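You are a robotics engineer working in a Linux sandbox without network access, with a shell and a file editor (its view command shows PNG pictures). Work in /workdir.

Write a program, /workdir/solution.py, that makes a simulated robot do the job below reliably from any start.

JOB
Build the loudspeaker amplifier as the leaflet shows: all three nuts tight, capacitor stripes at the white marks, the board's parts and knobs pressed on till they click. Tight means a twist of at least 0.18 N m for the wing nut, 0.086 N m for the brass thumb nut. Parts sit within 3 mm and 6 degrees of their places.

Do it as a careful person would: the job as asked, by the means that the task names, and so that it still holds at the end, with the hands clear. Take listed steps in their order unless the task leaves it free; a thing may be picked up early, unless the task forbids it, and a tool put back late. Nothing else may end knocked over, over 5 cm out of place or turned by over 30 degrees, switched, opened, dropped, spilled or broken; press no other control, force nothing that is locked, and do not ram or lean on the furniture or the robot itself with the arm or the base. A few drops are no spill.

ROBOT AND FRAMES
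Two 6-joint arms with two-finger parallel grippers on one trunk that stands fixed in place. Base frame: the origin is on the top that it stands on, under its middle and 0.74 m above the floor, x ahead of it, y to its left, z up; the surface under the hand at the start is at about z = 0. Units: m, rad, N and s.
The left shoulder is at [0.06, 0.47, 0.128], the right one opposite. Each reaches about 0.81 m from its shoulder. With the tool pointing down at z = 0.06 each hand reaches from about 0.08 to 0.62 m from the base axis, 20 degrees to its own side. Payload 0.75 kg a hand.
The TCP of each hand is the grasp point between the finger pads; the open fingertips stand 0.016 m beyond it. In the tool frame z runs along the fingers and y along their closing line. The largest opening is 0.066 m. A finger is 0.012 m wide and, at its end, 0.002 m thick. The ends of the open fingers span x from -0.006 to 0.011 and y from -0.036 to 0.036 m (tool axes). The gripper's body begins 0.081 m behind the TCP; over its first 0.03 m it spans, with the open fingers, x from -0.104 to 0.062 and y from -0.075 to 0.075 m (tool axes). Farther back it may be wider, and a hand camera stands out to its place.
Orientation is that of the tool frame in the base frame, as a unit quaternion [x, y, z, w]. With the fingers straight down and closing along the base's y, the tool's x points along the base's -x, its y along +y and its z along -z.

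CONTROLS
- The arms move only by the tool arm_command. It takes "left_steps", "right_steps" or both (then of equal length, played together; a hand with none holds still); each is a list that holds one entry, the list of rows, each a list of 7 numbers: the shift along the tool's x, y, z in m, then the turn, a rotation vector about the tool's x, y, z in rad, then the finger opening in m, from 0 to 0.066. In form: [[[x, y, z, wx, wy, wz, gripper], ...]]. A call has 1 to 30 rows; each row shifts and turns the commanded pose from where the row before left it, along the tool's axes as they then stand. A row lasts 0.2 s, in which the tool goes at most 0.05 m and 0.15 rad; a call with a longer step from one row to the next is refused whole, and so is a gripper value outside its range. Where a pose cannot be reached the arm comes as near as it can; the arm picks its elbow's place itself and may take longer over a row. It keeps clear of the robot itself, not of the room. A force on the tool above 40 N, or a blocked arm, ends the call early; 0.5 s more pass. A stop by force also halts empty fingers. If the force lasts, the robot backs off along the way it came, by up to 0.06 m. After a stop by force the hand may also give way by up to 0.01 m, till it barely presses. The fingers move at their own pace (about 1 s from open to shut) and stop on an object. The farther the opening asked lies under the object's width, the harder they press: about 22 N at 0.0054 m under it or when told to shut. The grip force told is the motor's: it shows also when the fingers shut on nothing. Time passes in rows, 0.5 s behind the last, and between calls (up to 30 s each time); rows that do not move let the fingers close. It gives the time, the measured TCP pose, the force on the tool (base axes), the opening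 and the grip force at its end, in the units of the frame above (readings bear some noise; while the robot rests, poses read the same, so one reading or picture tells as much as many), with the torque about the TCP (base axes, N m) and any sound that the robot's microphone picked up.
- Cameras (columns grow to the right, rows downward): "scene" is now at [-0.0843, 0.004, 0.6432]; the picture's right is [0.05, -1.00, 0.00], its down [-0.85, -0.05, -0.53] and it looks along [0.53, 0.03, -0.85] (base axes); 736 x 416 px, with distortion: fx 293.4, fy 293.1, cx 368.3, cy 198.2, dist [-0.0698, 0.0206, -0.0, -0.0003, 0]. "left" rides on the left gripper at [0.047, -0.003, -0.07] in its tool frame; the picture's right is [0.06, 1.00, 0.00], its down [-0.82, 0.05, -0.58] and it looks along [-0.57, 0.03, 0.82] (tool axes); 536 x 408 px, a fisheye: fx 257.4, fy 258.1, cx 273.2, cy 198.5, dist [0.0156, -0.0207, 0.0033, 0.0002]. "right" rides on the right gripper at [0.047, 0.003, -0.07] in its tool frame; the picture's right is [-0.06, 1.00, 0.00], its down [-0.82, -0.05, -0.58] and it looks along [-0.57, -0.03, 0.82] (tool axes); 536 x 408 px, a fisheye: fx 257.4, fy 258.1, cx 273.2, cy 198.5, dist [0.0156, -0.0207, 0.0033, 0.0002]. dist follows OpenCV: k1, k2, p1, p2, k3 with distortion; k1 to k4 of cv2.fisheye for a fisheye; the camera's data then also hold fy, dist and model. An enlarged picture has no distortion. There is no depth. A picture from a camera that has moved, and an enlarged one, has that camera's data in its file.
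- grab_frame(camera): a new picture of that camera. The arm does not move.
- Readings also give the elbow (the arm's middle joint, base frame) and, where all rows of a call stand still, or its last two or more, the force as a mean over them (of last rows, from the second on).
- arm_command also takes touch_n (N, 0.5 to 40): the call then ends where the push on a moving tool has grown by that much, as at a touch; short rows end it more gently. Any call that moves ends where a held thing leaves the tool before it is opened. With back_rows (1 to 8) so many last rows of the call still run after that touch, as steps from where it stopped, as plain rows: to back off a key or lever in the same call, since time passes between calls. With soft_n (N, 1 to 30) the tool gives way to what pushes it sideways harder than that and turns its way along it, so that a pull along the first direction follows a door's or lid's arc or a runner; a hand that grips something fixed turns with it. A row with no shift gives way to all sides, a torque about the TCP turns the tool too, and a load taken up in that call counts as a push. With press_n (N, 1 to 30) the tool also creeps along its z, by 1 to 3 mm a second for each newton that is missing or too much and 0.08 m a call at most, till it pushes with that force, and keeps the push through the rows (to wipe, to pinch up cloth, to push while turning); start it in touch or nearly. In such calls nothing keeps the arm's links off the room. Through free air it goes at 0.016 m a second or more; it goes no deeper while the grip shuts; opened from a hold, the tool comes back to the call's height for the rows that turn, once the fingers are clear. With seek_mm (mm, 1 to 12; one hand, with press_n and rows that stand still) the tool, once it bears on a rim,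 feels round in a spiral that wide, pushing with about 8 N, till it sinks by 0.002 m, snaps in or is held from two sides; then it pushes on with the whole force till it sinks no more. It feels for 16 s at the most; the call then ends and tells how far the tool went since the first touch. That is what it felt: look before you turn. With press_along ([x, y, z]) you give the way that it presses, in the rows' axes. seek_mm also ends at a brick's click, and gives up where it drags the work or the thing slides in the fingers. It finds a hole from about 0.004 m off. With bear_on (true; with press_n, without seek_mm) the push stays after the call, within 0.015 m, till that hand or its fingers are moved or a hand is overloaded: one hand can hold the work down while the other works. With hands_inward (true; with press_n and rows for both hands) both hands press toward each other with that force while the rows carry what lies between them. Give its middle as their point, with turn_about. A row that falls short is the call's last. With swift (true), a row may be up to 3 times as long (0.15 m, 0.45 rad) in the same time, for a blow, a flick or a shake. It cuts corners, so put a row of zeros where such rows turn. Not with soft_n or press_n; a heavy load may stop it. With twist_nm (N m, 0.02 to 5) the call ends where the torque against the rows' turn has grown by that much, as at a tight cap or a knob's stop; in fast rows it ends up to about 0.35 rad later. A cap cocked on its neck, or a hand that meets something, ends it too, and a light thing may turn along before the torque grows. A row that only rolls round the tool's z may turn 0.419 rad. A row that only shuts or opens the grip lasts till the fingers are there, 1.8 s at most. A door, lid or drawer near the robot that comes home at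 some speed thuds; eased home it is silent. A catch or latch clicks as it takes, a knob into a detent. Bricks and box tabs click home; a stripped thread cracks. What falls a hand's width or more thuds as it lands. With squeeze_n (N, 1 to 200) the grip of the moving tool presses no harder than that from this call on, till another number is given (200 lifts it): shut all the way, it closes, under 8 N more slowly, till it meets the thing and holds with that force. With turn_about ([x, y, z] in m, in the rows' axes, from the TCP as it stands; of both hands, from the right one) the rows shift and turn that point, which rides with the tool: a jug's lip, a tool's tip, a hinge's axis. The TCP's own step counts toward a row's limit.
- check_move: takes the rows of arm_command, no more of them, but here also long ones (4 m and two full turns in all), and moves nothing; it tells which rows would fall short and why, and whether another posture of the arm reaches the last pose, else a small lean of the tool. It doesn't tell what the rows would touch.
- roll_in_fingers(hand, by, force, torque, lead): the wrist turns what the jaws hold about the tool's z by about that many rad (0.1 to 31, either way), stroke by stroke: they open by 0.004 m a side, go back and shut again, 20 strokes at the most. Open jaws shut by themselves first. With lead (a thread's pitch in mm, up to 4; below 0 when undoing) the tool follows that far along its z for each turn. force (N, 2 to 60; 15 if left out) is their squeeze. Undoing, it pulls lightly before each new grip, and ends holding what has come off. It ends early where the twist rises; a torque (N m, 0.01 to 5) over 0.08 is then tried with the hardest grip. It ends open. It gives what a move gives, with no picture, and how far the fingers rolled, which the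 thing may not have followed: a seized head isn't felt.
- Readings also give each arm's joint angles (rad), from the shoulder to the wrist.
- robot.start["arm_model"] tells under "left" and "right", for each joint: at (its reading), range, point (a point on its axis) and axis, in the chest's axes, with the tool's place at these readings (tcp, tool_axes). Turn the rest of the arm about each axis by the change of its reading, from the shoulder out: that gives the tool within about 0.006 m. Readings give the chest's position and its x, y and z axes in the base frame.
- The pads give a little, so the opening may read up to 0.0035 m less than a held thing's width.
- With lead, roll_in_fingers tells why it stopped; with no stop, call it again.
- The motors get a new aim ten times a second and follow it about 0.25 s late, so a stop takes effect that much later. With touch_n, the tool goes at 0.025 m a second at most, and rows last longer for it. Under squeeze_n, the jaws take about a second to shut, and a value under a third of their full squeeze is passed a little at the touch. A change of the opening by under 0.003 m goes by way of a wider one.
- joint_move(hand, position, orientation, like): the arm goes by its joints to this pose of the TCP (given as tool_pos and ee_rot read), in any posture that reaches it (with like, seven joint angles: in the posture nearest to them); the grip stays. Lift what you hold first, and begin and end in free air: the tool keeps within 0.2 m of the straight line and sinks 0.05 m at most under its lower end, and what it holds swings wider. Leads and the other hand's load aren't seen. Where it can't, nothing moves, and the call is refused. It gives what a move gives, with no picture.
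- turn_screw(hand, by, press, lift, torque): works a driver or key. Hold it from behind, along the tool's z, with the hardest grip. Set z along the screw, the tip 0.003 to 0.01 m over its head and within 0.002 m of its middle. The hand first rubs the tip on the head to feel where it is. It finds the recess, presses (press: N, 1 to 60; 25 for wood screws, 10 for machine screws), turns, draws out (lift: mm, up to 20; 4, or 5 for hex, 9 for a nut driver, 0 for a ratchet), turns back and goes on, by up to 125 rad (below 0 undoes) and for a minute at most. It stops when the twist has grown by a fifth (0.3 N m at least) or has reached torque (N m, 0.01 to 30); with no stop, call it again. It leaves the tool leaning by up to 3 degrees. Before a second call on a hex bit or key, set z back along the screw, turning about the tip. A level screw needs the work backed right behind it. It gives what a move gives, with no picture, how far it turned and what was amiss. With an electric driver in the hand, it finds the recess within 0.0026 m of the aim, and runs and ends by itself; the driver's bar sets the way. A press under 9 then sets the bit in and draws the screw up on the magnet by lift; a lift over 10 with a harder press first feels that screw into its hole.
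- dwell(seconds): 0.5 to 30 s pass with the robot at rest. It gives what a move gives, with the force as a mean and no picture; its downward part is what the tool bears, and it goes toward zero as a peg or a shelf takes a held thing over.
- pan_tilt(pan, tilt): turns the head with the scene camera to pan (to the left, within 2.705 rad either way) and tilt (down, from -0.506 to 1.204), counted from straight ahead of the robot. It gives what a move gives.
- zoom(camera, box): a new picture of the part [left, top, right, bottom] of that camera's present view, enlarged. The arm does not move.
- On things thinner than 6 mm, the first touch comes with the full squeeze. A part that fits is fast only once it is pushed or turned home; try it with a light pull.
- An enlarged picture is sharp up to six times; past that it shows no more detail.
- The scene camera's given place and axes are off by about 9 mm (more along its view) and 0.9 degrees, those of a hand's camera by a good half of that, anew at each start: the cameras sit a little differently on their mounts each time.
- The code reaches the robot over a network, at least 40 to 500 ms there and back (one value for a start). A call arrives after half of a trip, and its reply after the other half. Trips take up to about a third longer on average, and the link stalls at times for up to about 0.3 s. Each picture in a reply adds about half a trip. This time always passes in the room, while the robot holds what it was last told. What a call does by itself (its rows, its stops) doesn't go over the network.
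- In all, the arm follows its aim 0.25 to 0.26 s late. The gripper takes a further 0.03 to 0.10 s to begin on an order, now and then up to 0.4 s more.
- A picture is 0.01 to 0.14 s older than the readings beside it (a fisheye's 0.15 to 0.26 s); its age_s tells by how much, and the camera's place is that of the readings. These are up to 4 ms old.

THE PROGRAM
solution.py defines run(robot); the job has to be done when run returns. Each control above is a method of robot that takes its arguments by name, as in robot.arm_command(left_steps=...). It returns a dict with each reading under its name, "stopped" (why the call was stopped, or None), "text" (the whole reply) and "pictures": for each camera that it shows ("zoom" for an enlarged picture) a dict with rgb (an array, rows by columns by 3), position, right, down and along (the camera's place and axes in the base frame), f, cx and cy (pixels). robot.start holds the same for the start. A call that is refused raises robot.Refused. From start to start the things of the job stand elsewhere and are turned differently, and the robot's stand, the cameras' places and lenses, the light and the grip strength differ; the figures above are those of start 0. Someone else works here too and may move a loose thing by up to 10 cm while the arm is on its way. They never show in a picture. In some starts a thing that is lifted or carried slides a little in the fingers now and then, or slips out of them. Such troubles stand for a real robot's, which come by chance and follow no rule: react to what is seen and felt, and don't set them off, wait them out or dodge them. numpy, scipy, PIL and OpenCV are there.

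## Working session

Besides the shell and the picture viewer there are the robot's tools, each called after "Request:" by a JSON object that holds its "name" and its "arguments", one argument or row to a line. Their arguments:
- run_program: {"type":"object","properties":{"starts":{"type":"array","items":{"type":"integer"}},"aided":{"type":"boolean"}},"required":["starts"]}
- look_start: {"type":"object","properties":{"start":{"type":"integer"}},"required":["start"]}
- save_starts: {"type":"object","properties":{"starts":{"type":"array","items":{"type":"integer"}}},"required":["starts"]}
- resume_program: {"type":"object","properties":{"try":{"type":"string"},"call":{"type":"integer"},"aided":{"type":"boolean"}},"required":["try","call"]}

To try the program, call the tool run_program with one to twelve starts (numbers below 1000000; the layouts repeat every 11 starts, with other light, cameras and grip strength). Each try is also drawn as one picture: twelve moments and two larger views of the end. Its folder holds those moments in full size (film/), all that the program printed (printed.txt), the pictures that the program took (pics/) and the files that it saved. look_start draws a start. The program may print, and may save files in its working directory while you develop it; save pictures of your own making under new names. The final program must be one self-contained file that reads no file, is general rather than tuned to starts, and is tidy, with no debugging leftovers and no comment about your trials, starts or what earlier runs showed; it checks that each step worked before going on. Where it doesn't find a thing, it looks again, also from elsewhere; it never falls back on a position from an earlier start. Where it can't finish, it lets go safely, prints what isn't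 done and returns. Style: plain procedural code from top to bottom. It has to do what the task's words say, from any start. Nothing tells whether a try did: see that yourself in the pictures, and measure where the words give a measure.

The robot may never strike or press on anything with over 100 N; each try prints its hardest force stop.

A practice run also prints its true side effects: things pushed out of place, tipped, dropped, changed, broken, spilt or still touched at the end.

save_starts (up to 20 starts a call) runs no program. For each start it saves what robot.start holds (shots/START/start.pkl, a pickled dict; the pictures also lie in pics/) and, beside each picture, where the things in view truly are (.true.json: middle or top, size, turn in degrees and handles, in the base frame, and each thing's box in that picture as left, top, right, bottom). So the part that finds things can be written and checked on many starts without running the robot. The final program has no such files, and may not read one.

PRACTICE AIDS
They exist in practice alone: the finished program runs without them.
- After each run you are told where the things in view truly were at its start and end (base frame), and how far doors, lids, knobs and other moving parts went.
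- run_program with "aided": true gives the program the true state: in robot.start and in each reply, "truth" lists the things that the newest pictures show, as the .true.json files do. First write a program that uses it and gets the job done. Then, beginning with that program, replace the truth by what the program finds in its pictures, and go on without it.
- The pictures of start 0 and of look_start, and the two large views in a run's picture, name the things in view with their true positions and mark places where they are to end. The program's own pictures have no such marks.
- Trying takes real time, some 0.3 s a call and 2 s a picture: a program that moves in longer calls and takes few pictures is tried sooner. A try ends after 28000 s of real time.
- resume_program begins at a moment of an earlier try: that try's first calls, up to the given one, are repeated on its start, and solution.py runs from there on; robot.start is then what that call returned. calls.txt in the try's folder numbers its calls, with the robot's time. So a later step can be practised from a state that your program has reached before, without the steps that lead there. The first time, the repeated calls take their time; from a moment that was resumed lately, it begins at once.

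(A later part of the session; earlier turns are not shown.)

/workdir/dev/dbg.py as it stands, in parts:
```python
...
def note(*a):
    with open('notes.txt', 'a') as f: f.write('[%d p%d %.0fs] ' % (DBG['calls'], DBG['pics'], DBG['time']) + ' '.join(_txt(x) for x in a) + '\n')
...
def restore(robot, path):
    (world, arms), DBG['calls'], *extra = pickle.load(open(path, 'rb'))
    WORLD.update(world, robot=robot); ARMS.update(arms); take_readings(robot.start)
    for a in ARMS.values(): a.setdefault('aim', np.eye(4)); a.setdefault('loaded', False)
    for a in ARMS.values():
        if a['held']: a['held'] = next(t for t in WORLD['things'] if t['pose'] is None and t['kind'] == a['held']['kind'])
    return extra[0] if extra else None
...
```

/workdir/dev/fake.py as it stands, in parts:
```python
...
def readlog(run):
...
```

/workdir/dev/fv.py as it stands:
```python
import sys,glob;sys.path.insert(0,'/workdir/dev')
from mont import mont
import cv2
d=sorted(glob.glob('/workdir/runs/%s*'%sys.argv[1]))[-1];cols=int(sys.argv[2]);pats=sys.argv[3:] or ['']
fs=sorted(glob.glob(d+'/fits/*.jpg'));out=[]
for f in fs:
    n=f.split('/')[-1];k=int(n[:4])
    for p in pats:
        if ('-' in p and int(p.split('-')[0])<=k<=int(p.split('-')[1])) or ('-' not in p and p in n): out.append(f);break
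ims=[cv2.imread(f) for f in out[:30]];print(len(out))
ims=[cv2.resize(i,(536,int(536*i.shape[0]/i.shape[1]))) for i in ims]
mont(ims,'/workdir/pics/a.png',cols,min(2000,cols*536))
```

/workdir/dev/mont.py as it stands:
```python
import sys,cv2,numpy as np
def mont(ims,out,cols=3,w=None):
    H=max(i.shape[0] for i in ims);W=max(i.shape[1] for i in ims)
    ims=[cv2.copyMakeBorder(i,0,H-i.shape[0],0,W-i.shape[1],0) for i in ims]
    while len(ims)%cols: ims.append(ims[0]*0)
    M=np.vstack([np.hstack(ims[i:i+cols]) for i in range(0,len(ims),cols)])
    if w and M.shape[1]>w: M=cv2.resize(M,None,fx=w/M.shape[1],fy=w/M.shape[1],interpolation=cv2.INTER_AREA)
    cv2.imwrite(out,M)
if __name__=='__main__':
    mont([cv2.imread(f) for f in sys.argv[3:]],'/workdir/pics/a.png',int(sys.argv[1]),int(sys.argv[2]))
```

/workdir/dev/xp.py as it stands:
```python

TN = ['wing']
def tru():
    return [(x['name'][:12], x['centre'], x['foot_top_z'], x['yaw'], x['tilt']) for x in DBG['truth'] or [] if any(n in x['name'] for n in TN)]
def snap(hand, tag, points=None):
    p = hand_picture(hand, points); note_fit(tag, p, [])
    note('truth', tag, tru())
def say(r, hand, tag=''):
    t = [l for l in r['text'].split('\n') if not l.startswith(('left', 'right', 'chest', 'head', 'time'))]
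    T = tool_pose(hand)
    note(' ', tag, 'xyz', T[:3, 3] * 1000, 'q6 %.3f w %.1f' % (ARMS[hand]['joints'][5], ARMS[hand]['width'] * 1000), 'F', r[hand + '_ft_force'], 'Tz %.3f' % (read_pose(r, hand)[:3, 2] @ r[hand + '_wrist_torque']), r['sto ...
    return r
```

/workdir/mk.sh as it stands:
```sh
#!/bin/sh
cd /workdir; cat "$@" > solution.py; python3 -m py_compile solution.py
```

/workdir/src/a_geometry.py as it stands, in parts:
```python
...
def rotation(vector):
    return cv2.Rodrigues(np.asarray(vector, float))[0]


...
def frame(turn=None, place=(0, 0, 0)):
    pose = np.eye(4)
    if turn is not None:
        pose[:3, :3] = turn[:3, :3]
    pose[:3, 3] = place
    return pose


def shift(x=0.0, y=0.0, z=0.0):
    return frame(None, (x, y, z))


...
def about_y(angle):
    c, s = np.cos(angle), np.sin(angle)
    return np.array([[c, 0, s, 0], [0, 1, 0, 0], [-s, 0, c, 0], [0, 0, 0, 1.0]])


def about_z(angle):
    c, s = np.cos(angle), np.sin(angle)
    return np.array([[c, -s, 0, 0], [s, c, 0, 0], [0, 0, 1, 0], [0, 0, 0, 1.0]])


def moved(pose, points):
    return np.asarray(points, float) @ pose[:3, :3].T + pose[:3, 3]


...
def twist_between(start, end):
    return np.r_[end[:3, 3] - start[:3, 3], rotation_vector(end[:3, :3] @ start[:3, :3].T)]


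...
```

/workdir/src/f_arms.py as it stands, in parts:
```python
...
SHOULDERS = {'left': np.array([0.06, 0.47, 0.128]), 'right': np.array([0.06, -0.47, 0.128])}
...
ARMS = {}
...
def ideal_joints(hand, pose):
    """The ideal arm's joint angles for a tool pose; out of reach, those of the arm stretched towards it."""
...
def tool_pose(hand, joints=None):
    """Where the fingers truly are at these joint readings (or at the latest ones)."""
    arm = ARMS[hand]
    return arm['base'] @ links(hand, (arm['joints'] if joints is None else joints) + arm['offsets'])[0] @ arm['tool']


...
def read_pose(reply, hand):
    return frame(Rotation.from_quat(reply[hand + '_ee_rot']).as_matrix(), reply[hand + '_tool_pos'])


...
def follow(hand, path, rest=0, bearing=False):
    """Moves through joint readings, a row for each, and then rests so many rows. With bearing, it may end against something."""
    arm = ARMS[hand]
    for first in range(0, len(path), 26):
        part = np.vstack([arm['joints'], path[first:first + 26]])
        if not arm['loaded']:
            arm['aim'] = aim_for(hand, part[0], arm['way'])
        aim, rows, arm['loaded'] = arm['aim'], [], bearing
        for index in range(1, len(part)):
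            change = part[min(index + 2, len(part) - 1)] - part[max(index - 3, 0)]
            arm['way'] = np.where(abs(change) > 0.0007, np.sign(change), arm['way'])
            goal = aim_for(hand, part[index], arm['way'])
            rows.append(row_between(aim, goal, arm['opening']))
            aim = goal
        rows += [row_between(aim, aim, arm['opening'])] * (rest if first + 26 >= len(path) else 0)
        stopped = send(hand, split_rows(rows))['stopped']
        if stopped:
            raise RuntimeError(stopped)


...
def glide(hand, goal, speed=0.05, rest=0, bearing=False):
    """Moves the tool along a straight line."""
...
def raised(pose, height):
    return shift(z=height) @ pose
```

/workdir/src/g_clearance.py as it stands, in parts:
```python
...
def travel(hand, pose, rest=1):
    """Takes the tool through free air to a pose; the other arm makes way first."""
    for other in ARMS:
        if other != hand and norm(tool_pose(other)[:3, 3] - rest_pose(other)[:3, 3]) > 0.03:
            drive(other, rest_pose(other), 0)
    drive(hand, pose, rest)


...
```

```bash
cd /workdir && grep -v -e '\] lower' -e route -e CHECKP runs/017_start22/notes.txt | cut -c1-200 | grep -v truth | head -150
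```

```text
[221 p0 444s] tighten 0.156 1.3e+03
[225 p0 448s] tighten 0.231 1.32e+03
[229 p0 452s] tighten 0.251 1.34e+03
[233 p0 456s] tighten 0.277 1.37e+03
[237 p0 460s] tighten 0.313 1.39e+03
[241 p0 464s] tighten 0.346 1.42e+03
[244 p0 469s] MOVE spacer right 0.000361 seat [ 0.35 -0.06  0.01] lean 0 w 0.012
[246 p1 475s] look spacer 0.746 1 [  -0.78   -0.53   -0.1    12.46  -11.72 -155.22]
[250 p1 483s] at grip [ 0.06 -0.6  -0.19 -2.71  2.02 -2.3 ]
[251 p1 484s] shut 10.8 12 [ 0.15 -0.49 -0.39 -0.31  0.6  -0.32]
[253 p2 487s] in hand spacer 0.4 167 [  0.87  -0.01  -0.35   0.4  -12.22   0.65]
[255 p3 490s] in hand spacer 0.457 156 [-0.82  0.02  1.96  1.64 23.75 12.54]
[256 p4 490s] seat spacer 0.559 306 [-0.49 -1.33 -0.94 -0.41  2.27  7.06]
[263 p4 501s] offered [-0.96  0.36 20.23]
[265 p5 503s] sink 17 3.01 5
[266 p5 505s] sink 15.6 1.4 5
[268 p6 507s] sink 11.6 3.75 5
[269 p6 508s] sink 7.76 3.89 5
[270 p6 510s] sink 6.46 1.3 5
[274 p7 515s] look spacer 0.839 0.87 [   0.41    0.5     0.09   18.98   -6.83 -100.91]
[274 p7 515s] SEATED spacer 0.839 [ 0.63 -0.09  0.09] [('white spacer', [0.391, 0.108, 0.006], [0.0, 0.012], -73.0, 0), ('white spacer', [0.367, -0.101, 0.006], [0.0, 0.012], 85.0, 0), ('white spacer'
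[274 p7 515s] MOVE spacer left 0.00119 seat [0.35 0.03 0.01] lean 0 w 0.012
[277 p8 526s] look spacer 0.919 1 [  0.86  -0.03  -0.05 -26.04  -5.97 -59.53]
[281 p8 534s] at grip [ 0.76  0.06 -0.2  -6.7  -1.37  1.65]
[282 p8 536s] shut 10.8 12 [ 1.06 -0.23 -0.52 -7.58 -3.23  0.82]
[284 p9 538s] in hand spacer 0.275 172 [  0.25   0.01  -0.7    3.49 -13.39   0.52]
[286 p10 541s] in hand spacer 0.204 167 [-0.4   0.02  1.03  0.81  9.34  1.01]
[287 p11 541s] seat spacer 0.681 257 [-1.52 -0.4  -1.04  0.19  3.03  6.45]
[294 p11 552s] offered [-1.09 -0.11 22.16]
[296 p12 554s] sink 18.8 3.02 5
[297 p12 556s] sink 17 1.83 5
[299 p13 575s]   seek xyz [354.41  32.7   25.88] q6 0.020 w 10.8 F [-3.3, 5.7, 9.0] Tz -0.023 None ['the left tool went since the first touch: [-0.0009, 0.002, -0.0003]']
[299 p13 575s] sought [-0.63  0.11  0.21]
[301 p14 577s] sink 0.11 -0.212 3
[305 p15 582s] look spacer 0.605 0.876 [  0.01   0.56   0.49 -50.84 -29.48  -0.36]
[305 p15 582s] SEATED spacer 0.605 [-0.48  0.28  0.49] [('white spacer', [0.358, 0.043, 0.014], [0.008, 0.02], -77.0, 0), ('white spacer', [0.367, -0.101, 0.006], [0.0, 0.012], 85.0, 0), ('white space
[305 p15 582s] MOVE spacer right 0.233 seat [ 0.48 -0.06  0.01] lean 10 w 0.012
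[308 p16 594s] look spacer 0.8 1 [ 0.25 -0.22 -0.02 -0.87 13.45 60.66]
[315 p16 605s] at grip [-0.24 -0.1  -1.13 -5.83  0.42  0.77]
[316 p16 607s] shut 10.9 12 [-0.25  0.2  -1.64 -4.43  1.82  0.63]
[318 p17 609s] in hand spacer 0.597 181 [  1.23   0.    -0.07   1.18 -10.32   1.56]
[321 p18 617s] in hand spacer 0.283 156 [-0.49  0.01  1.32 21.98 55.48 76.42]
[322 p19 617s] seat spacer 0.88 191 [-1.93  0.66 -1.14 -0.31  1.89  9.78]
[327 p19 626s] offered [-0.03  0.08 23.98]
[329 p20 628s] sink 21 2.64 5
[330 p20 629s] sink 19.1 1.87 5
[332 p21 637s]   seek xyz [483.78 -65.6   33.43] q6 2.216 w 10.9 F [-16.1, -13.7, -4.2] Tz -0.018 stopped in row 3 (right hand): it sank and bears again, or is held from two sides; the commanded pose 
[332 p21 637s] sought [0.55 1.66 8.62]
[334 p22 639s] sink 8.47 0.136 5
[338 p23 644s] look spacer 0.752 0.879 [  0.9   -0.94   0.34 -22.6   -8.1    7.74]
[338 p23 644s] SEATED spacer 0.752 [0.93 0.91 0.34] [('white spacer', [0.358, 0.043, 0.014], [0.008, 0.02], -77.0, 0), ('white spacer', [0.49, -0.05, 0.014], [0.008, 0.02], -97.0, 0), ('white spacer',
[338 p23 644s] MOVE spacer right 2.58 rest [ 0.4  -0.24  0.02] lean 100 w 0.012
[340 p24 650s] look spacer 0.777 1 [ -0.69  -1.28  -0.83 -13.63  -5.04  15.33]
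[340 p24 650s] REPLAN [  -11.8      3.24    -0.68   602.57  1566.91 -2634.01]
[340 p24 650s] MOVE spacer right 2.58 rest [ 0.4  -0.24  0.02] lean 100 w 0.012
[342 p25 653s] look spacer 0.787 1 [-0.08  0.   -0.34 -7.93  3.58  0.32]
[342 p25 653s] REPLAN [  -11.26     4.35    -0.31  -960.79 -2457.32 -1704.29]
[342 p25 653s] MOVE spacer right 2.58 rest [ 0.4  -0.24  0.02] lean 100 w 0.012
[344 p26 657s] look spacer 0.789 1 [ 0.1   0.1   0.12 -3.15  1.49 -1.02]
[344 p26 657s] REPLAN [ -11.08    4.45    0.16 -255.38 -682.1  3054.91]
[344 p26 657s] MOVE spacer right 2.58 rest [ 0.4  -0.24  0.02] lean 100 w 0.012
[346 p27 660s] look spacer 0.776 1 [ 0.13  0.26 -0.04 -5.21  1.97  0.72]
[346 p27 660s] REPLAN [  -11.05     4.62    -0.      75.19   220.7  -3132.22]
[346 p27 660s] MOVE spacer right 2.58 rest [ 0.4  -0.24  0.02] lean 100 w 0.012
[348 p28 664s] look spacer 0.781 1 [-0.16 -0.17  0.11 -5.87  0.92 -0.54]
[348 p28 664s] REPLAN [ -11.34    4.18    0.15 1047.31 2680.3  1256.99]
[348 p28 664s] MOVE spacer right 2.58 rest [ 0.4  -0.24  0.02] lean 100 w 0.012
[350 p29 668s] look spacer 0.791 1 [-0.08 -0.03  0.15 -3.37  0.82  0.73]
[350 p29 668s] REPLAN [  -11.26     4.33     0.17   605.4   1567.14 -2653.63]
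[350 p29 668s] MOVE spacer right 2.58 rest [ 0.4  -0.24  0.02] lean 100 w 0.012
[352 p30 672s] look spacer 0.797 1 [ 0.12 -0.02  0.01 -5.58  2.86 -0.22]
[352 p30 672s] REPLAN [  -11.06     4.33     0.02 -1071.36 -2758.76  1052.03]
[352 p30 672s] MOVE spacer right 2.58 rest [ 0.4  -0.24  0.02] lean 100 w 0.012
[354 p31 676s] look spacer 0.79 1 [ 0.09 -0.11 -0.29 -0.79 -0.05 -0.21]
[354 p31 676s] REPLAN [ -11.09    4.24   -0.26  958.41 2452.61 1712.69]
[354 p31 676s] MOVE spacer right 2.58 rest [ 0.4  -0.24  0.02] lean 100 w 0.012
[356 p32 679s] look spacer 0.774 1 [-0.25 -0.13  0.28 -0.13  0.93 -0.43]
[356 p32 679s] REPLAN [  -11.43     4.23     0.3  -1007.46 -2593.91  1456.18]
[356 p32 679s] MOVE board left 0.144 seat [ 0.42 -0.01  0.02] lean 5 w 0.0155
[359 p33 690s] seat board 0.801 334 [-1.13  0.04 -1.66  2.05  0.25  8.  ]
[361 p34 696s] look board 0.33 0.849 [ 2.1   0.28 -0.98 -2.41  1.62 -1.44]
[365 p34 705s] at grip [-0.16  0.22  0.32 -4.63  3.86 -1.61]
[366 p34 706s] shut 15.2 15.5 [-0.16  0.22 -0.09 -2.57  0.1   8.73]
[368 p35 708s] in hand board 0.377 573 [-0.01 -0.05 -0.44  3.37  2.71  9.94]
[370 p36 716s] in hand board 0.589 573 [-0.15  0.06  0.03  0.23 -0.38 -1.23]
[377 p36 727s] offered [ 0.52 -0.59 10.3 ]
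[379 p37 730s] sink 8.22 1.66 5
[381 p38 732s] sink 3 5.14 5
[382 p38 734s] sink 2.6 0.398 5
[386 p39 738s] look board 0.523 0.858 [ 1.07 -0.67  1.08 -4.38  0.2  -5.47]
[386 p39 738s] SEATED board 0.523 [ 1.08 -0.66  1.08] [('green amplif', [0.425, -0.004, 0.031], [0.02, 0.042], -1.0, 0)]
[386 p39 738s] MOVE thumb nut right 0.000112 seat [ 0.35 -0.06  0.02] lean 0 w 0.016
[389 p40 748s] look thumb nut 0.539 1 [ -0.14  -0.17  -0.29 -12.69  -0.53 180.15]
[393 p40 757s] at grip [-0.08  0.29  0.3   8.15 -1.96 -0.11]
[394 p40 758s] shut 14.9 16 [ 0.11  0.29 -0.1   9.21 -3.64 -0.05]
[396 p41 760s] in hand thumb nut 0.405 214 [ 0.47  0.08  0.28 -6.01  3.61 -1.68]
[398 p42 763s] in hand thumb nut 0.362 221 [ 0.09 -0.07  0.08  5.18 19.69  0.42]
[399 p43 763s] seat thumb nut 0.715 239 [-0.21 -0.01  0.93  4.2   0.22 -8.11]
[405 p43 773s] offered [0.01 0.06 8.72]
[407 p44 775s] sink 6.72 2.2 5
[408 p44 777s] sink 4.13 2.59 5
[409 p44 779s] sink 4.04 0.0889 5
[410 p45 779s] stroke room 33
[411 p45 782s]   first xyz [352.3  -59.6   45.83] q6 2.035 w 14.5 F [-1.1, -2.9, 11.5] Tz -0.054 None []
[414 p45 787s] regrip [-1.1   2.15 -1.38]
[415 p45 789s] regrip [-1.28 -2.35 -2.89]
[416 p45 790s] regrip [-0.55  3.07  1.23]
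[420 p46 805s]   turn xyz [346.35 -50.08  49.06] q6 2.027 w 0.1 F [1.3, 1.2, 0.6] Tz 0.077 stopped in row 30 (right hand): the held thing left the tool; the commanded pose is now the measured one ['st
[421 p46 806s] tighten 0.073 2.04e+03
[422 p46 808s] tighten 0.06 2.07e+03
[423 p46 809s] tighten 0.0218 2.09e+03
[424 p46 810s] tighten 0.0744 2.12e+03
[425 p46 811s] tighten -0.00349 2.14e+03
[426 p46 812s] tighten 0.0564 2.17e+03
[427 p46 813s] tighten 0.0469 2.19e+03
[428 p46 814s] tighten 0.0392 2.22e+03
[429 p46 816s] tighten 0.0794 2.24e+03
[430 p46 817s] tighten 0.0302 2.27e+03
[431 p46 818s] tighten 0.0506 2.3e+03
[432 p46 819s] tighten 0.0611 2.32e+03
[433 p46 820s] tighten 0.0508 2.35e+03
[434 p46 821s] tighten 0.0368 2.37e+03
[435 p46 822s] tighten 0.0259 2.39e+03
[436 p46 824s] tighten 0.0239 2.42e+03
[437 p46 825s] tighten 0.0525 2.45e+03
[438 p46 826s] tighten 0.0551 2.47e+03
[439 p46 827s] tighten 0.00912 2.5e+03
[440 p46 828s] tighten 0.0598 2.52e+03
[441 p46 829s] tighten 0.0566 2.54e+03
[442 p46 830s] tighten 0.0199 2.57e+03
[443 p46 832s] tighten 0.057 2.6e+03
[444 p46 833s] tighten 0.0552 2.62e+03
[445 p46 834s] tighten 0.0332 2.65e+03
[446 p46 835s] tighten 0.025 2.67e+03
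[447 p46 836s] tighten 0.0743 2.7e+03
[448 p46 838s] tighten 0.0272 2.72e+03
[449 p46 839s] tighten 0.0658 2.75e+03
[450 p46 840s] tighten 0.0381 2.77e+03
[453 p46 846s] regrip [-17.82   9.38  -4.62]
[454 p46 847s] regrip [-15.59  11.18  -4.27]
[455 p46 849s] regrip [-15.57  10.77  -4.3 ]
[458 p46 859s]   turn xyz [321.14 -36.23  39.26] q6 2.027 w 0.0 F [-0.3, -2.7, 0.8] Tz -0.002 None []
[461 p46 864s] regrip [ 30.24 -19.69   6.89]
[462 p46 866s] regrip [ 6.61 -2.45  7.21]
[463 p46 868s] regrip [ 6.73 -2.3   3.73]
[467 p47 878s]   turn xyz [367.16 -66.14  51.9 ] q6 2.042 w 0.0 F [9.9, 12.2, -0.9] Tz -0.015 None []
[470 p47 883s] regrip [-17.15  10.6   -8.76]
[471 p47 885s] regrip [-16.92  10.45  -6.45]
[472 p47 886s] regrip [-15.29  10.77  -5.45]
[475 p47 896s]   turn xyz [320.72 -35.64  36.44] q6 2.012 w 0.0 F [0.1, 0.7, 2.0] Tz 0.000 None []
```

```bash
cd /workdir && cat > dev/lag.py <<'EOF'
exec(open('dev/fake.py').read())
run,a,b=sys.argv[1],int(sys.argv[2]),int(sys.argv[3])
L=[e for e in readlog(run) if e['what']=='call'];cmd={}
for e in L:
    r=e['reply']
    if e['control']!='arm_command': continue
    for h in SHOULDERS:
        rows=e['arguments'].get(h+'_steps')
        if not rows: continue
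        m=read_pose(r,h)
        if h not in cmd: cmd[h]=m;known=False
        else:
            for row in rows[0]: cmd[h]=cmd[h]@frame(rotation(row[3:6]),row[:3])
        if r['stopped'] or 'press_n' in e['arguments']: cmd[h]=m
        if a<=e['n']<=b:
            q=ideal_joints(h,m);c=ideal_joints(h,cmd[h])
            print(e['n'],h[0],len(rows[0]),'q',(q[:5]*1000).round().astype(int),'lag',((c-q)*1000).round().astype(int),'xyz',(m[:3,3]*1000).round(1),'d',((cmd[h]-m)[:3,3]*1000).round(1),r.get(h+'_mean force',''))
EOF
python3 dev/lag.py 017 244 304; grep -e '\] lower' runs/017_start22/notes.txt | sed -n 1,24p
```

```text
244 r 8 q [1090  606 1118   86 1423] lag [  0 -25   3   0  -5 -16] xyz [283.5  -5.4  95.8] d [ 0.4  0.9 12. ] [1.18, 1.82, -6.29]
245 r 13 q [ 689  399 1576   29 1168] lag [  2  -4 -12 -10   2 -15] xyz [ 401.7 -181.8   63.6] d [3.2 1.6 4.9] [9.95, 7.91, -1.24]
247 r 2 q [ 697  397 1605   17 1130] lag [  5  -4 -10  -9  -1 -14] xyz [ 399.4 -181.7   56.3] d [2.7 2.8 4.7] 
248 r 8 q [ 696  415 1615   16 1099] lag [ -2  16 -10  -2   0 -19] xyz [ 400.8 -181.4   45.3] d [ 2.3  0.2 -4.7] 
249 r 5 q [ 695  421 1626   16 1083] lag [ -1  19 -13 -10   2 -11] xyz [ 400.5 -182.2   39.8] d [ 3.3 -0.3 -5.1] 
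250 r 5 q [ 694  432 1630   18 1070] lag [  0  17 -11 -11  -3 -11] xyz [ 401.  -182.5   34.2] d [ 3.2  0.3 -4.9] 
251 r 2 q [ 693  431 1632   19 1066] lag [  1  18 -13 -13   1  -8] xyz [ 401.1 -182.4   34. ] d [ 3.1  0.2 -4.7] [0.58, 0.65, 4.72]
252 r 8 q [ 698  385 1595   16 1146] lag [  3  -4 -29  -9  11 -17] xyz [ 400.1 -181.    64.3] d [5.7 4.4 9.9] [1.13, 0.38, -6.4]
254 r 9 q [ 951  650 1114   19 1400] lag [ -1  21 -25  -4  10 -21] xyz [358.2 -45.5  73.4] d [ 2.8  1.9 -3.4] [-9.07, -12.29, -1.71]
257 r 2 q [ 938  640 1154   23 1360] lag [ -2 -14  -1  -1  -4 -20] xyz [362.3 -50.6  66.9] d [1.9 1.1 7.8] 
258 r 6 q [ 940  640 1172   28 1333] lag [  5  14  -2  -5  -5 -15] xyz [360.8 -48.9  61.4] d [-1.3  1.4 -6.9] 
259 r 5 q [ 941  645 1181   27 1321] lag [  4  15  -3  -2  -5 -10] xyz [360.5 -49.   56.5] d [-1.2  1.6 -6.9] 
260 r 3 q [ 942  649 1189   27 1309] lag [  3  14  -5  -1  -2 -17] xyz [359.9 -48.6  52.1] d [-0.5  1.5 -5.5] 
261 r 2 q [ 945  651 1189   19 1305] lag [  0  11  -6  -3   0 -22] xyz [360.2 -48.2  50.9] d [ 0.8  0.4 -4.3] 
262 r 2 q [ 945  652 1193   19 1305] lag [  1  10  -9  -5   7 -14] xyz [359.8 -49.2  49.3] d [ 0.7 -0.1 -2.7] 
263 r 2 q [ 945  652 1193   19 1304] lag [  1  10  -9  -6  -3 -14] xyz [359.8 -49.2  49.2] d [ 2.1  1.5 -2.6] 
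265 r 5 q [ 944  657 1194   20 1299] lag [  1  10  -4  -7 -11 -13] xyz [359.9 -49.1  46. ] d [ 2.1  1.4 -4.4] 
266 r 5 q [ 944  657 1199   20 1290] lag [  1  13  -2  -7  -8 -10] xyz [360.2 -48.7  44.6] d [ 1.1  0.4 -6. ] 
268 r 5 q [ 945  660 1208   19 1275] lag [  0  14 -13  -5   2 -14] xyz [360.2 -48.4  40.6] d [ 2.1  1.2 -3.7] 
269 r 5 q [ 945  662 1219   17 1259] lag [  1  11  -8  -5  -1 -15] xyz [360.5 -48.6  36.7] d [ 1.1  1.  -3.5] 
270 r 5 q [ 946  661 1224   17 1249] lag [  1  14  -4  -7  -7 -11] xyz [360.4 -48.2  35.4] d [ 1.5  0.4 -6.1] 
271 r 1 q [ 946  661 1225   17 1249] lag [ -1  -6 -11  -4  -1 -14] xyz [360.4 -48.2  35.3] d [3.5 2.5 6.6] 
272 r 2 q [ 945  662 1224   18 1244] lag [ -1  -7 -11  -4   4 -14] xyz [361.  -47.4  35.1] d [2.9 1.7 6.8] [9.11, 12.75, -1.64]
273 r 8 q [ 944  630 1169   18 1328] lag [  0 -21  -8  -4  -4 -15] xyz [362.  -46.8  67.4] d [ 2.9  3.  13.3] [0.81, 1.91, -6.65]
275 r 17 q [ 172 -383 1679   41 1850] lag [ 14  23 -22 -17  -1  -1] xyz [ 286.1 -422.8  310. ] d [7.  1.3 0.8] 
276 l 19 q [-859  567 1347   40 1221] lag [0 0 0 0 0 0] xyz [388.9  99.9  48.1] d [0. 0. 0.] [-8.97, 10.06, 0.27]
278 l 2 q [-844  558 1395   29 1156] lag [  4 -29  13 -11  -1   2] xyz [392.3 104.1  39.2] d [-1.   1.1 10.4] 
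279 l 7 q [-842  562 1415   23 1123] lag [  2   3   6 -12   5  -2] xyz [392.1 104.1  31.7] d [-3.1  1.5 -3. ] 
280 l 6 q [-842  571 1425   15 1097] lag [ 2  5  4 -9  9 -1] xyz [391.6 102.3  24.8] d [-3.1  2.2 -3.9] 
281 l 5 q [-842  584 1424   20 1091] lag [ 1  0 12 -6  2  1] xyz [392.5 102.9  18.7] d [-3.2  3.  -3.6] 
282 l 2 q [-842  584 1424   20 1088] lag [ 1  0 12 -6  4  1] xyz [392.8 102.6  18.4] d [-3.5  3.3 -3.3] [1.07, -1.58, 4.8]
283 l 8 q [-843  544 1392   20 1170] lag [ -5 -23 -14  -3  18  -9] xyz [391.2 104.2  47. ] d [-0.8 -3.6 15.1] [1.18, -0.92, -7.18]
285 l 7 q [-981  663 1103   30 1366] lag [  2   8 -22  -8  20  -2] xyz [358.6  34.9  69.7] d [ 0.1 -1.4  2.3] [-9.32, 14.42, -1.56]
288 l 1 q [-975  663 1114   24 1346] lag [  5 -22   2 -13   8  -1] xyz [360.9  34.8  66.6] d [-0.6  0.8 10.9] 
289 l 8 q [-974  669 1136   21 1320] lag [ -3   2   7 -10   7  -1] xyz [359.9  35.6  56.8] d [-4.7  1.  -3. ] 
290 l 4 q [-974  674 1145   20 1311] lag [ -3   0   5 -11   8   2] xyz [359.1  36.5  51.3] d [-4.6  0.4 -1.3] 
291 l 2 q [-974  675 1147   20 1310] lag [ -3   1   6 -12   3  -7] xyz [359.   36.5  50.8] d [-4.3 -0.2 -2.1] 
292 l 2 q [-974  675 1147   19 1302] lag [ -3   1   7 -11   5  -6] xyz [359.7  35.2  50.4] d [-4.8  0.5 -2.5] 
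293 l 2 q [-974  675 1150   18 1306] lag [ -3   1   5 -10  11  -2] xyz [358.8  36.4  49.8] d [-5.   1.  -2.3] 
294 l 2 q [-974  680 1149   18 1306] lag [ -3  -3   6 -10   0 -10] xyz [358.8  36.7  47.6] d [-3.8 -0.8 -0.1] 
296 l 5 q [-974  684 1152   20 1295] lag [ -3  -3  11 -12  -2  -9] xyz [359.5  35.9  44.3] d [-4.5 -0.  -1.8] 
297 l 5 q [-975  687 1153   20 1287] lag [ -3  -1  11 -10  -3  -8] xyz [359.9  34.8  42.5] d [-4.2  0.1 -2.9] 
299 l 3 q [-972  669 1245   15 1175] lag [0 0 0 0 0 0] xyz [358.7  37.1  26. ] d [0. 0. 0.] [-0.3, -2.97, 9.2]
301 l 3 q [-974  670 1242   19 1178] lag [  2   4  17  -3 -13   0] xyz [358.7  37.   25.9] d [-1.4  2.5 -6.9] 
302 l 1 q [-974  673 1236   19 1185] lag [  0 -16  11   0  -9   0] xyz [358.7  37.   26. ] d [ 0.1 -0.1  5.3] 
303 l 2 q [-974  676 1239   24 1189] lag [  0 -19   8  -5 -13   2] xyz [358.3  38.9  23.8] d [ 0.5 -2.   7.5] [4.59, -6.63, 7.03]
304 l 8 q [-974  665 1206   25 1277] lag [  0 -49 -12  -2 -10   0] xyz [354.9  44.9  38.9] d [ 4.5 -7.7 29.3] [0.79, -0.99, -6.99]
[248 p1 479s] lower [-0.06  0.46 10.88] [-0.14 -0.01  0.2 ]
[249 p1 481s] lower [-0.41 -0.32  5.4 ] [-0.13 -0.   -0.03]
[250 p1 483s] lower [ 0.03 -0.62 -0.18] [-0.16  0.12 -0.13]
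[258 p4 494s] lower [ 0.19 -0.17  7.87] [0.17 0.13 0.13]
[259 p4 496s] lower [-0.11 -0.3   2.99] [0.08 0.07 0.05]
[260 p4 497s] lower [-0.75  0.11 -1.4 ] [ 0.08  0.07 -0.35]
[261 p4 498s] lower [-0.28  0.44 -2.57] [-0.09 -0.3   0.32]
[262 p4 500s] lower [-0.76 -0.63 -4.17] [-0.31 -0.16  0.01]
[263 p4 501s] lower [-0.76 -0.63 -4.27] [-0.31 -0.16  0.01]
[279 p8 531s] lower [ 0.42  1.23 12.79] [-0.19 -0.17 -0.09]
[280 p8 532s] lower [-0.1  -0.7   5.86] [-0.8  -0.13  0.08]
[281 p8 534s] lower [ 0.77 -0.02 -0.22] [-0.38 -0.08  0.09]
[289 p11 546s] lower [ 0.67 -0.31  6.78] [-0.13  0.16  0.16]
[290 p11 547s] lower [-0.19  0.68  1.32] [ 0.13  0.41 -0.19]
[291 p11 548s] lower [-0.29  0.68  0.83] [ 0.13  0.41 -0.19]
[292 p11 549s] lower [ 0.45 -0.74  0.37] [-0.23  0.21  0.08]
[293 p11 550s] lower [-0.51  0.54 -0.18] [ 0.03  0.46 -0.08]
[294 p11 552s] lower [-0.57  0.89 -2.34] [ 0.24  0.6  -0.08]
[310 p16 598s] lower [ 1.16  0.01 14.52] [ 0.05  0.06 -0.33]
[311 p16 600s] lower [-0.17 -0.13  3.35] [-0.1   0.27  0.17]
[312 p16 602s] lower [-0.91  0.46  0.66] [-0.18  0.34  0.  ]
[313 p16 603s] lower [ 0.81  0.8  -0.33] [-0.01 -0.12  0.22]
[314 p16 604s] lower [-0.7  -1.   -1.09] [-0.5   0.17 -0.21]
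[315 p16 605s] lower [-0.24 -0.16 -1.1 ] [-0.33  0.02  0.04]
```

```bash
cd /workdir && python3 dev/fv.py 017 5 246-338
```

```text
23
```

View /workdir/pics/a.png

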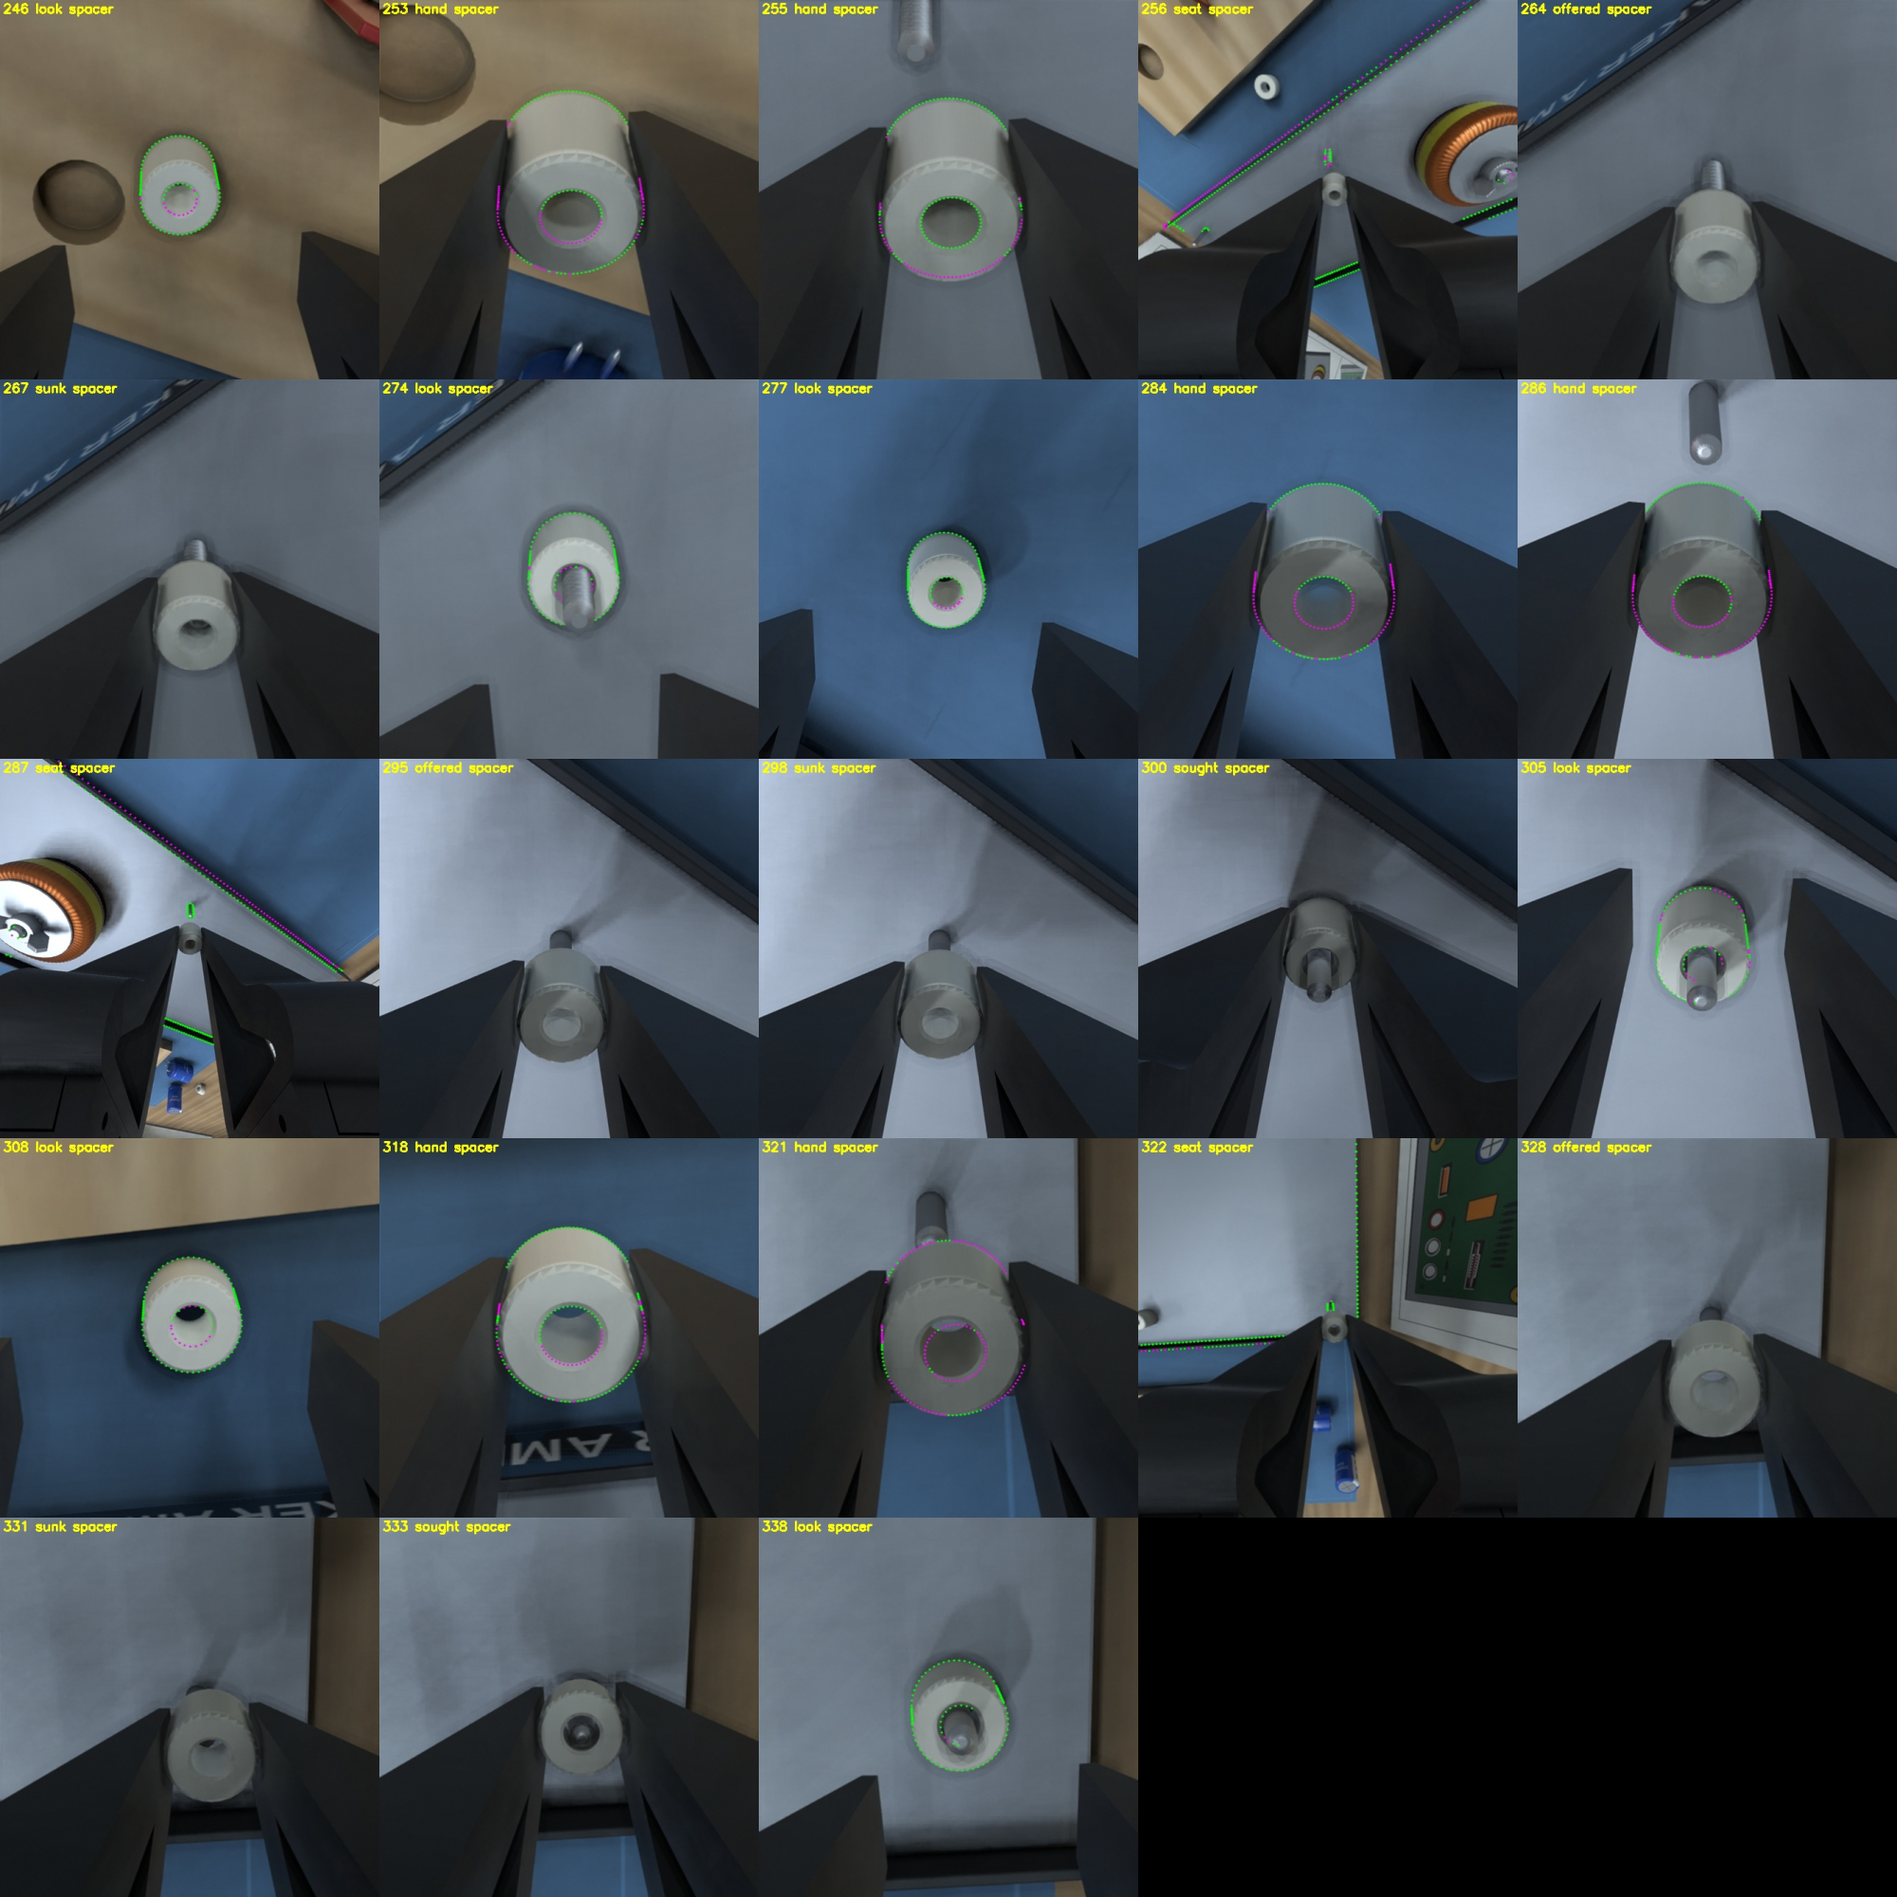

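```bash
cd /workdir && python3 - <<'EOF'
s=open('src/f_arms.py').read()
s=s.replace("arm['way'] = np.where(abs(change) > 0.0007, np.sign(change), arm['way'])","arm['way'] = np.sign(change) * (abs(change) > 0.0005)")
open('src/f_arms.py','w').write(s)
EOF
cat > dev/r7.py <<'EOF'
def slopes(hand, point):
    q = ARMS[hand]['joints']; T = tool_pose(hand)
    each = [tool_pose(hand, q + 1e-4 * e) for e in np.eye(6)]
    return np.array([np.r_[moved(P, point) - moved(T, point), twist_between(T, P)[3:]] for P in each]).T / 1e-4
def run(robot):
    restore(robot, '/workdir/runs/017_start22/state_0274.pkl')
    dice = np.random.default_rng(1); out = []
    for hand, pose in (('right', raised(tool_pose('right'), 0.01)), ('left', shift(0.36, 0.1, 0.1) @ about_z(1.0) @ about_y(np.pi))):
        travel(hand, raised(pose, 0.01), 1); arm = ARMS[hand]; point = np.array([0, 0, 0.025])
        for trial in range(10):
            glide(hand, raised(pose, 0.012), 0.03)
            glide(hand, pose, 0.01, 1)
            place = moved(pose, point); rec = []
            for k in range(5):
                T = tool_pose(hand); miss = np.r_[(place - moved(T, point))[:2], twist_between(T, pose)[5]]
                rec.append(norm(miss[:2]) * 1000)
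                dq = np.linalg.solve(slopes(hand, point)[np.ix_([0, 1, 5], [3, 4, 5])], miss)
                dq *= abs(dq) > [0.0012, 0.0012, 0.008]
                q0 = arm['joints']; w0 = arm['way']
                n = 1 if trial % 2 else 2
                follow(hand, np.linspace(q0, q0 + np.r_[0, 0, 0, dq], n + 1)[1:])
                out.append(('fix', hand, n, w0, np.r_[0, 0, 0, dq], arm['joints'] - q0))
            T = tool_pose(hand); rec.append(norm((place - moved(T, point))[:2]) * 1000)
            q0 = arm['joints']; dq = np.r_[0, 0.01, 0, 0, 0, 0]; w0 = arm['way']
            follow(hand, np.linspace(q0, q0 + dq, 4)[1:])
            out.append(('down', hand, 3, w0, dq, arm['joints'] - q0))
            note(hand, np.array(rec), 'down', (arm['joints'] - q0) * 1000)
    pickle.dump(out, open('out.pkl', 'wb'))
EOF
./mk.sh src/*.py dev/dbg.py dev/xp.py dev/r7.py; ls runs/017_start22/state*
```

```text
runs/017_start22/state_0244.pkl
runs/017_start22/state_0263.pkl
runs/017_start22/state_0274.pkl
runs/017_start22/state_0294.pkl
runs/017_start22/state_0305.pkl
runs/017_start22/state_0327.pkl
runs/017_start22/state_0338.pkl
runs/017_start22/state_0340.pkl
runs/017_start22/state_0342.pkl
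runs/017_start22/state_0344.pkl
runs/017_start22/state_0346.pkl
runs/017_start22/state_0348.pkl
runs/017_start22/state_0350.pkl
runs/017_start22/state_0352.pkl
runs/017_start22/state_0354.pkl
runs/017_start22/state_0356.pkl
runs/017_start22/state_0377.pkl
runs/017_start22/state_0386.pkl
runs/017_start22/state_0405.pkl
```

Request:
{"name": "resume_program", "arguments": {
  "try": "runs/017_start22",
  "call": 274
}}

```text
start 22: the program ran to its end; ended at 725 s after 163 calls; force stops 0; side effects: none; picture: runs/018_start22/film.png
truly, at the start (base frame, m): amplifier chassis middle [0.375, -0.003, 0.028], turned -1.0 degrees; rubber pad middle [0.374, 0.428, 0.022], turned -67.0 degrees; ring transformer middle [0.454, 0.132, 0.015], turned 179.0 degrees; clamp disc middle [0.412, 0.34, 0.022], turned -67.0 degrees; green amplifier board middle [0.224, 0.225, 0.024], turned -133.0 degrees; white spacer middle [0.391, 0.108, 0.006], turned -73.0 degrees; white spacer middle [0.367, -0.101, 0.006], turned 85.0 degrees; white spacer middle [0.398, -0.182, 0.02], turned -150.0 degrees; white spacer middle [0.53, -0.193, 0.006], turned 69.0 degrees; wing nut middle [0.275, -0.247, 0.023], turned -90.0 degrees; brass thumb nut middle [0.278, -0.121, 0.021], turned -94.0 degrees; blue filter capacitor middle [0.465, -0.152, 0.011], turned 89.0 degrees; brass thumb nut middle [0.275, -0.195, 0.021], turned -90.0 degrees; blue filter capacitor middle [0.493, -0.21, 0.018], turned -150.0 degrees; black heat sink middle [0.163, -0.329, 0.007], turned -100.0 degrees; red tone card middle [0.365, -0.156, 0.025], turned -90.0 degrees
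truly, at the end (base frame, m): amplifier chassis middle [0.374, -0.004, 0.028], turned 0.0 degrees; rubber pad middle [0.285, -0.002, 0.009], turned -114.0 degrees; ring transformer middle [0.285, -0.003, 0.026], turned 153.0 degrees; clamp disc middle [0.284, -0.003, 0.042], turned -139.0 degrees; green amplifier board middle [0.224, 0.225, 0.024], turned -133.0 degrees; white spacer middle [0.391, 0.108, 0.006], turned -73.0 degrees; white spacer middle [0.367, -0.101, 0.006], turned 85.0 degrees; white spacer middle [0.358, -0.05, 0.014], turned -114.0 degrees; white spacer middle [0.53, -0.193, 0.006], turned 69.0 degrees; wing nut middle [0.284, -0.003, 0.052], turned 2.0 degrees; brass thumb nut middle [0.278, -0.121, 0.021], turned -94.0 degrees; blue filter capacitor middle [0.465, -0.152, 0.011], turned 89.0 degrees; brass thumb nut middle [0.275, -0.195, 0.021], turned -90.0 degrees; blue filter capacitor middle [0.493, -0.21, 0.018], turned -150.0 degrees; black heat sink middle [0.163, -0.329, 0.007], turned -100.0 degrees; red tone card middle [0.365, -0.156, 0.025], turned -90.0 degrees
```

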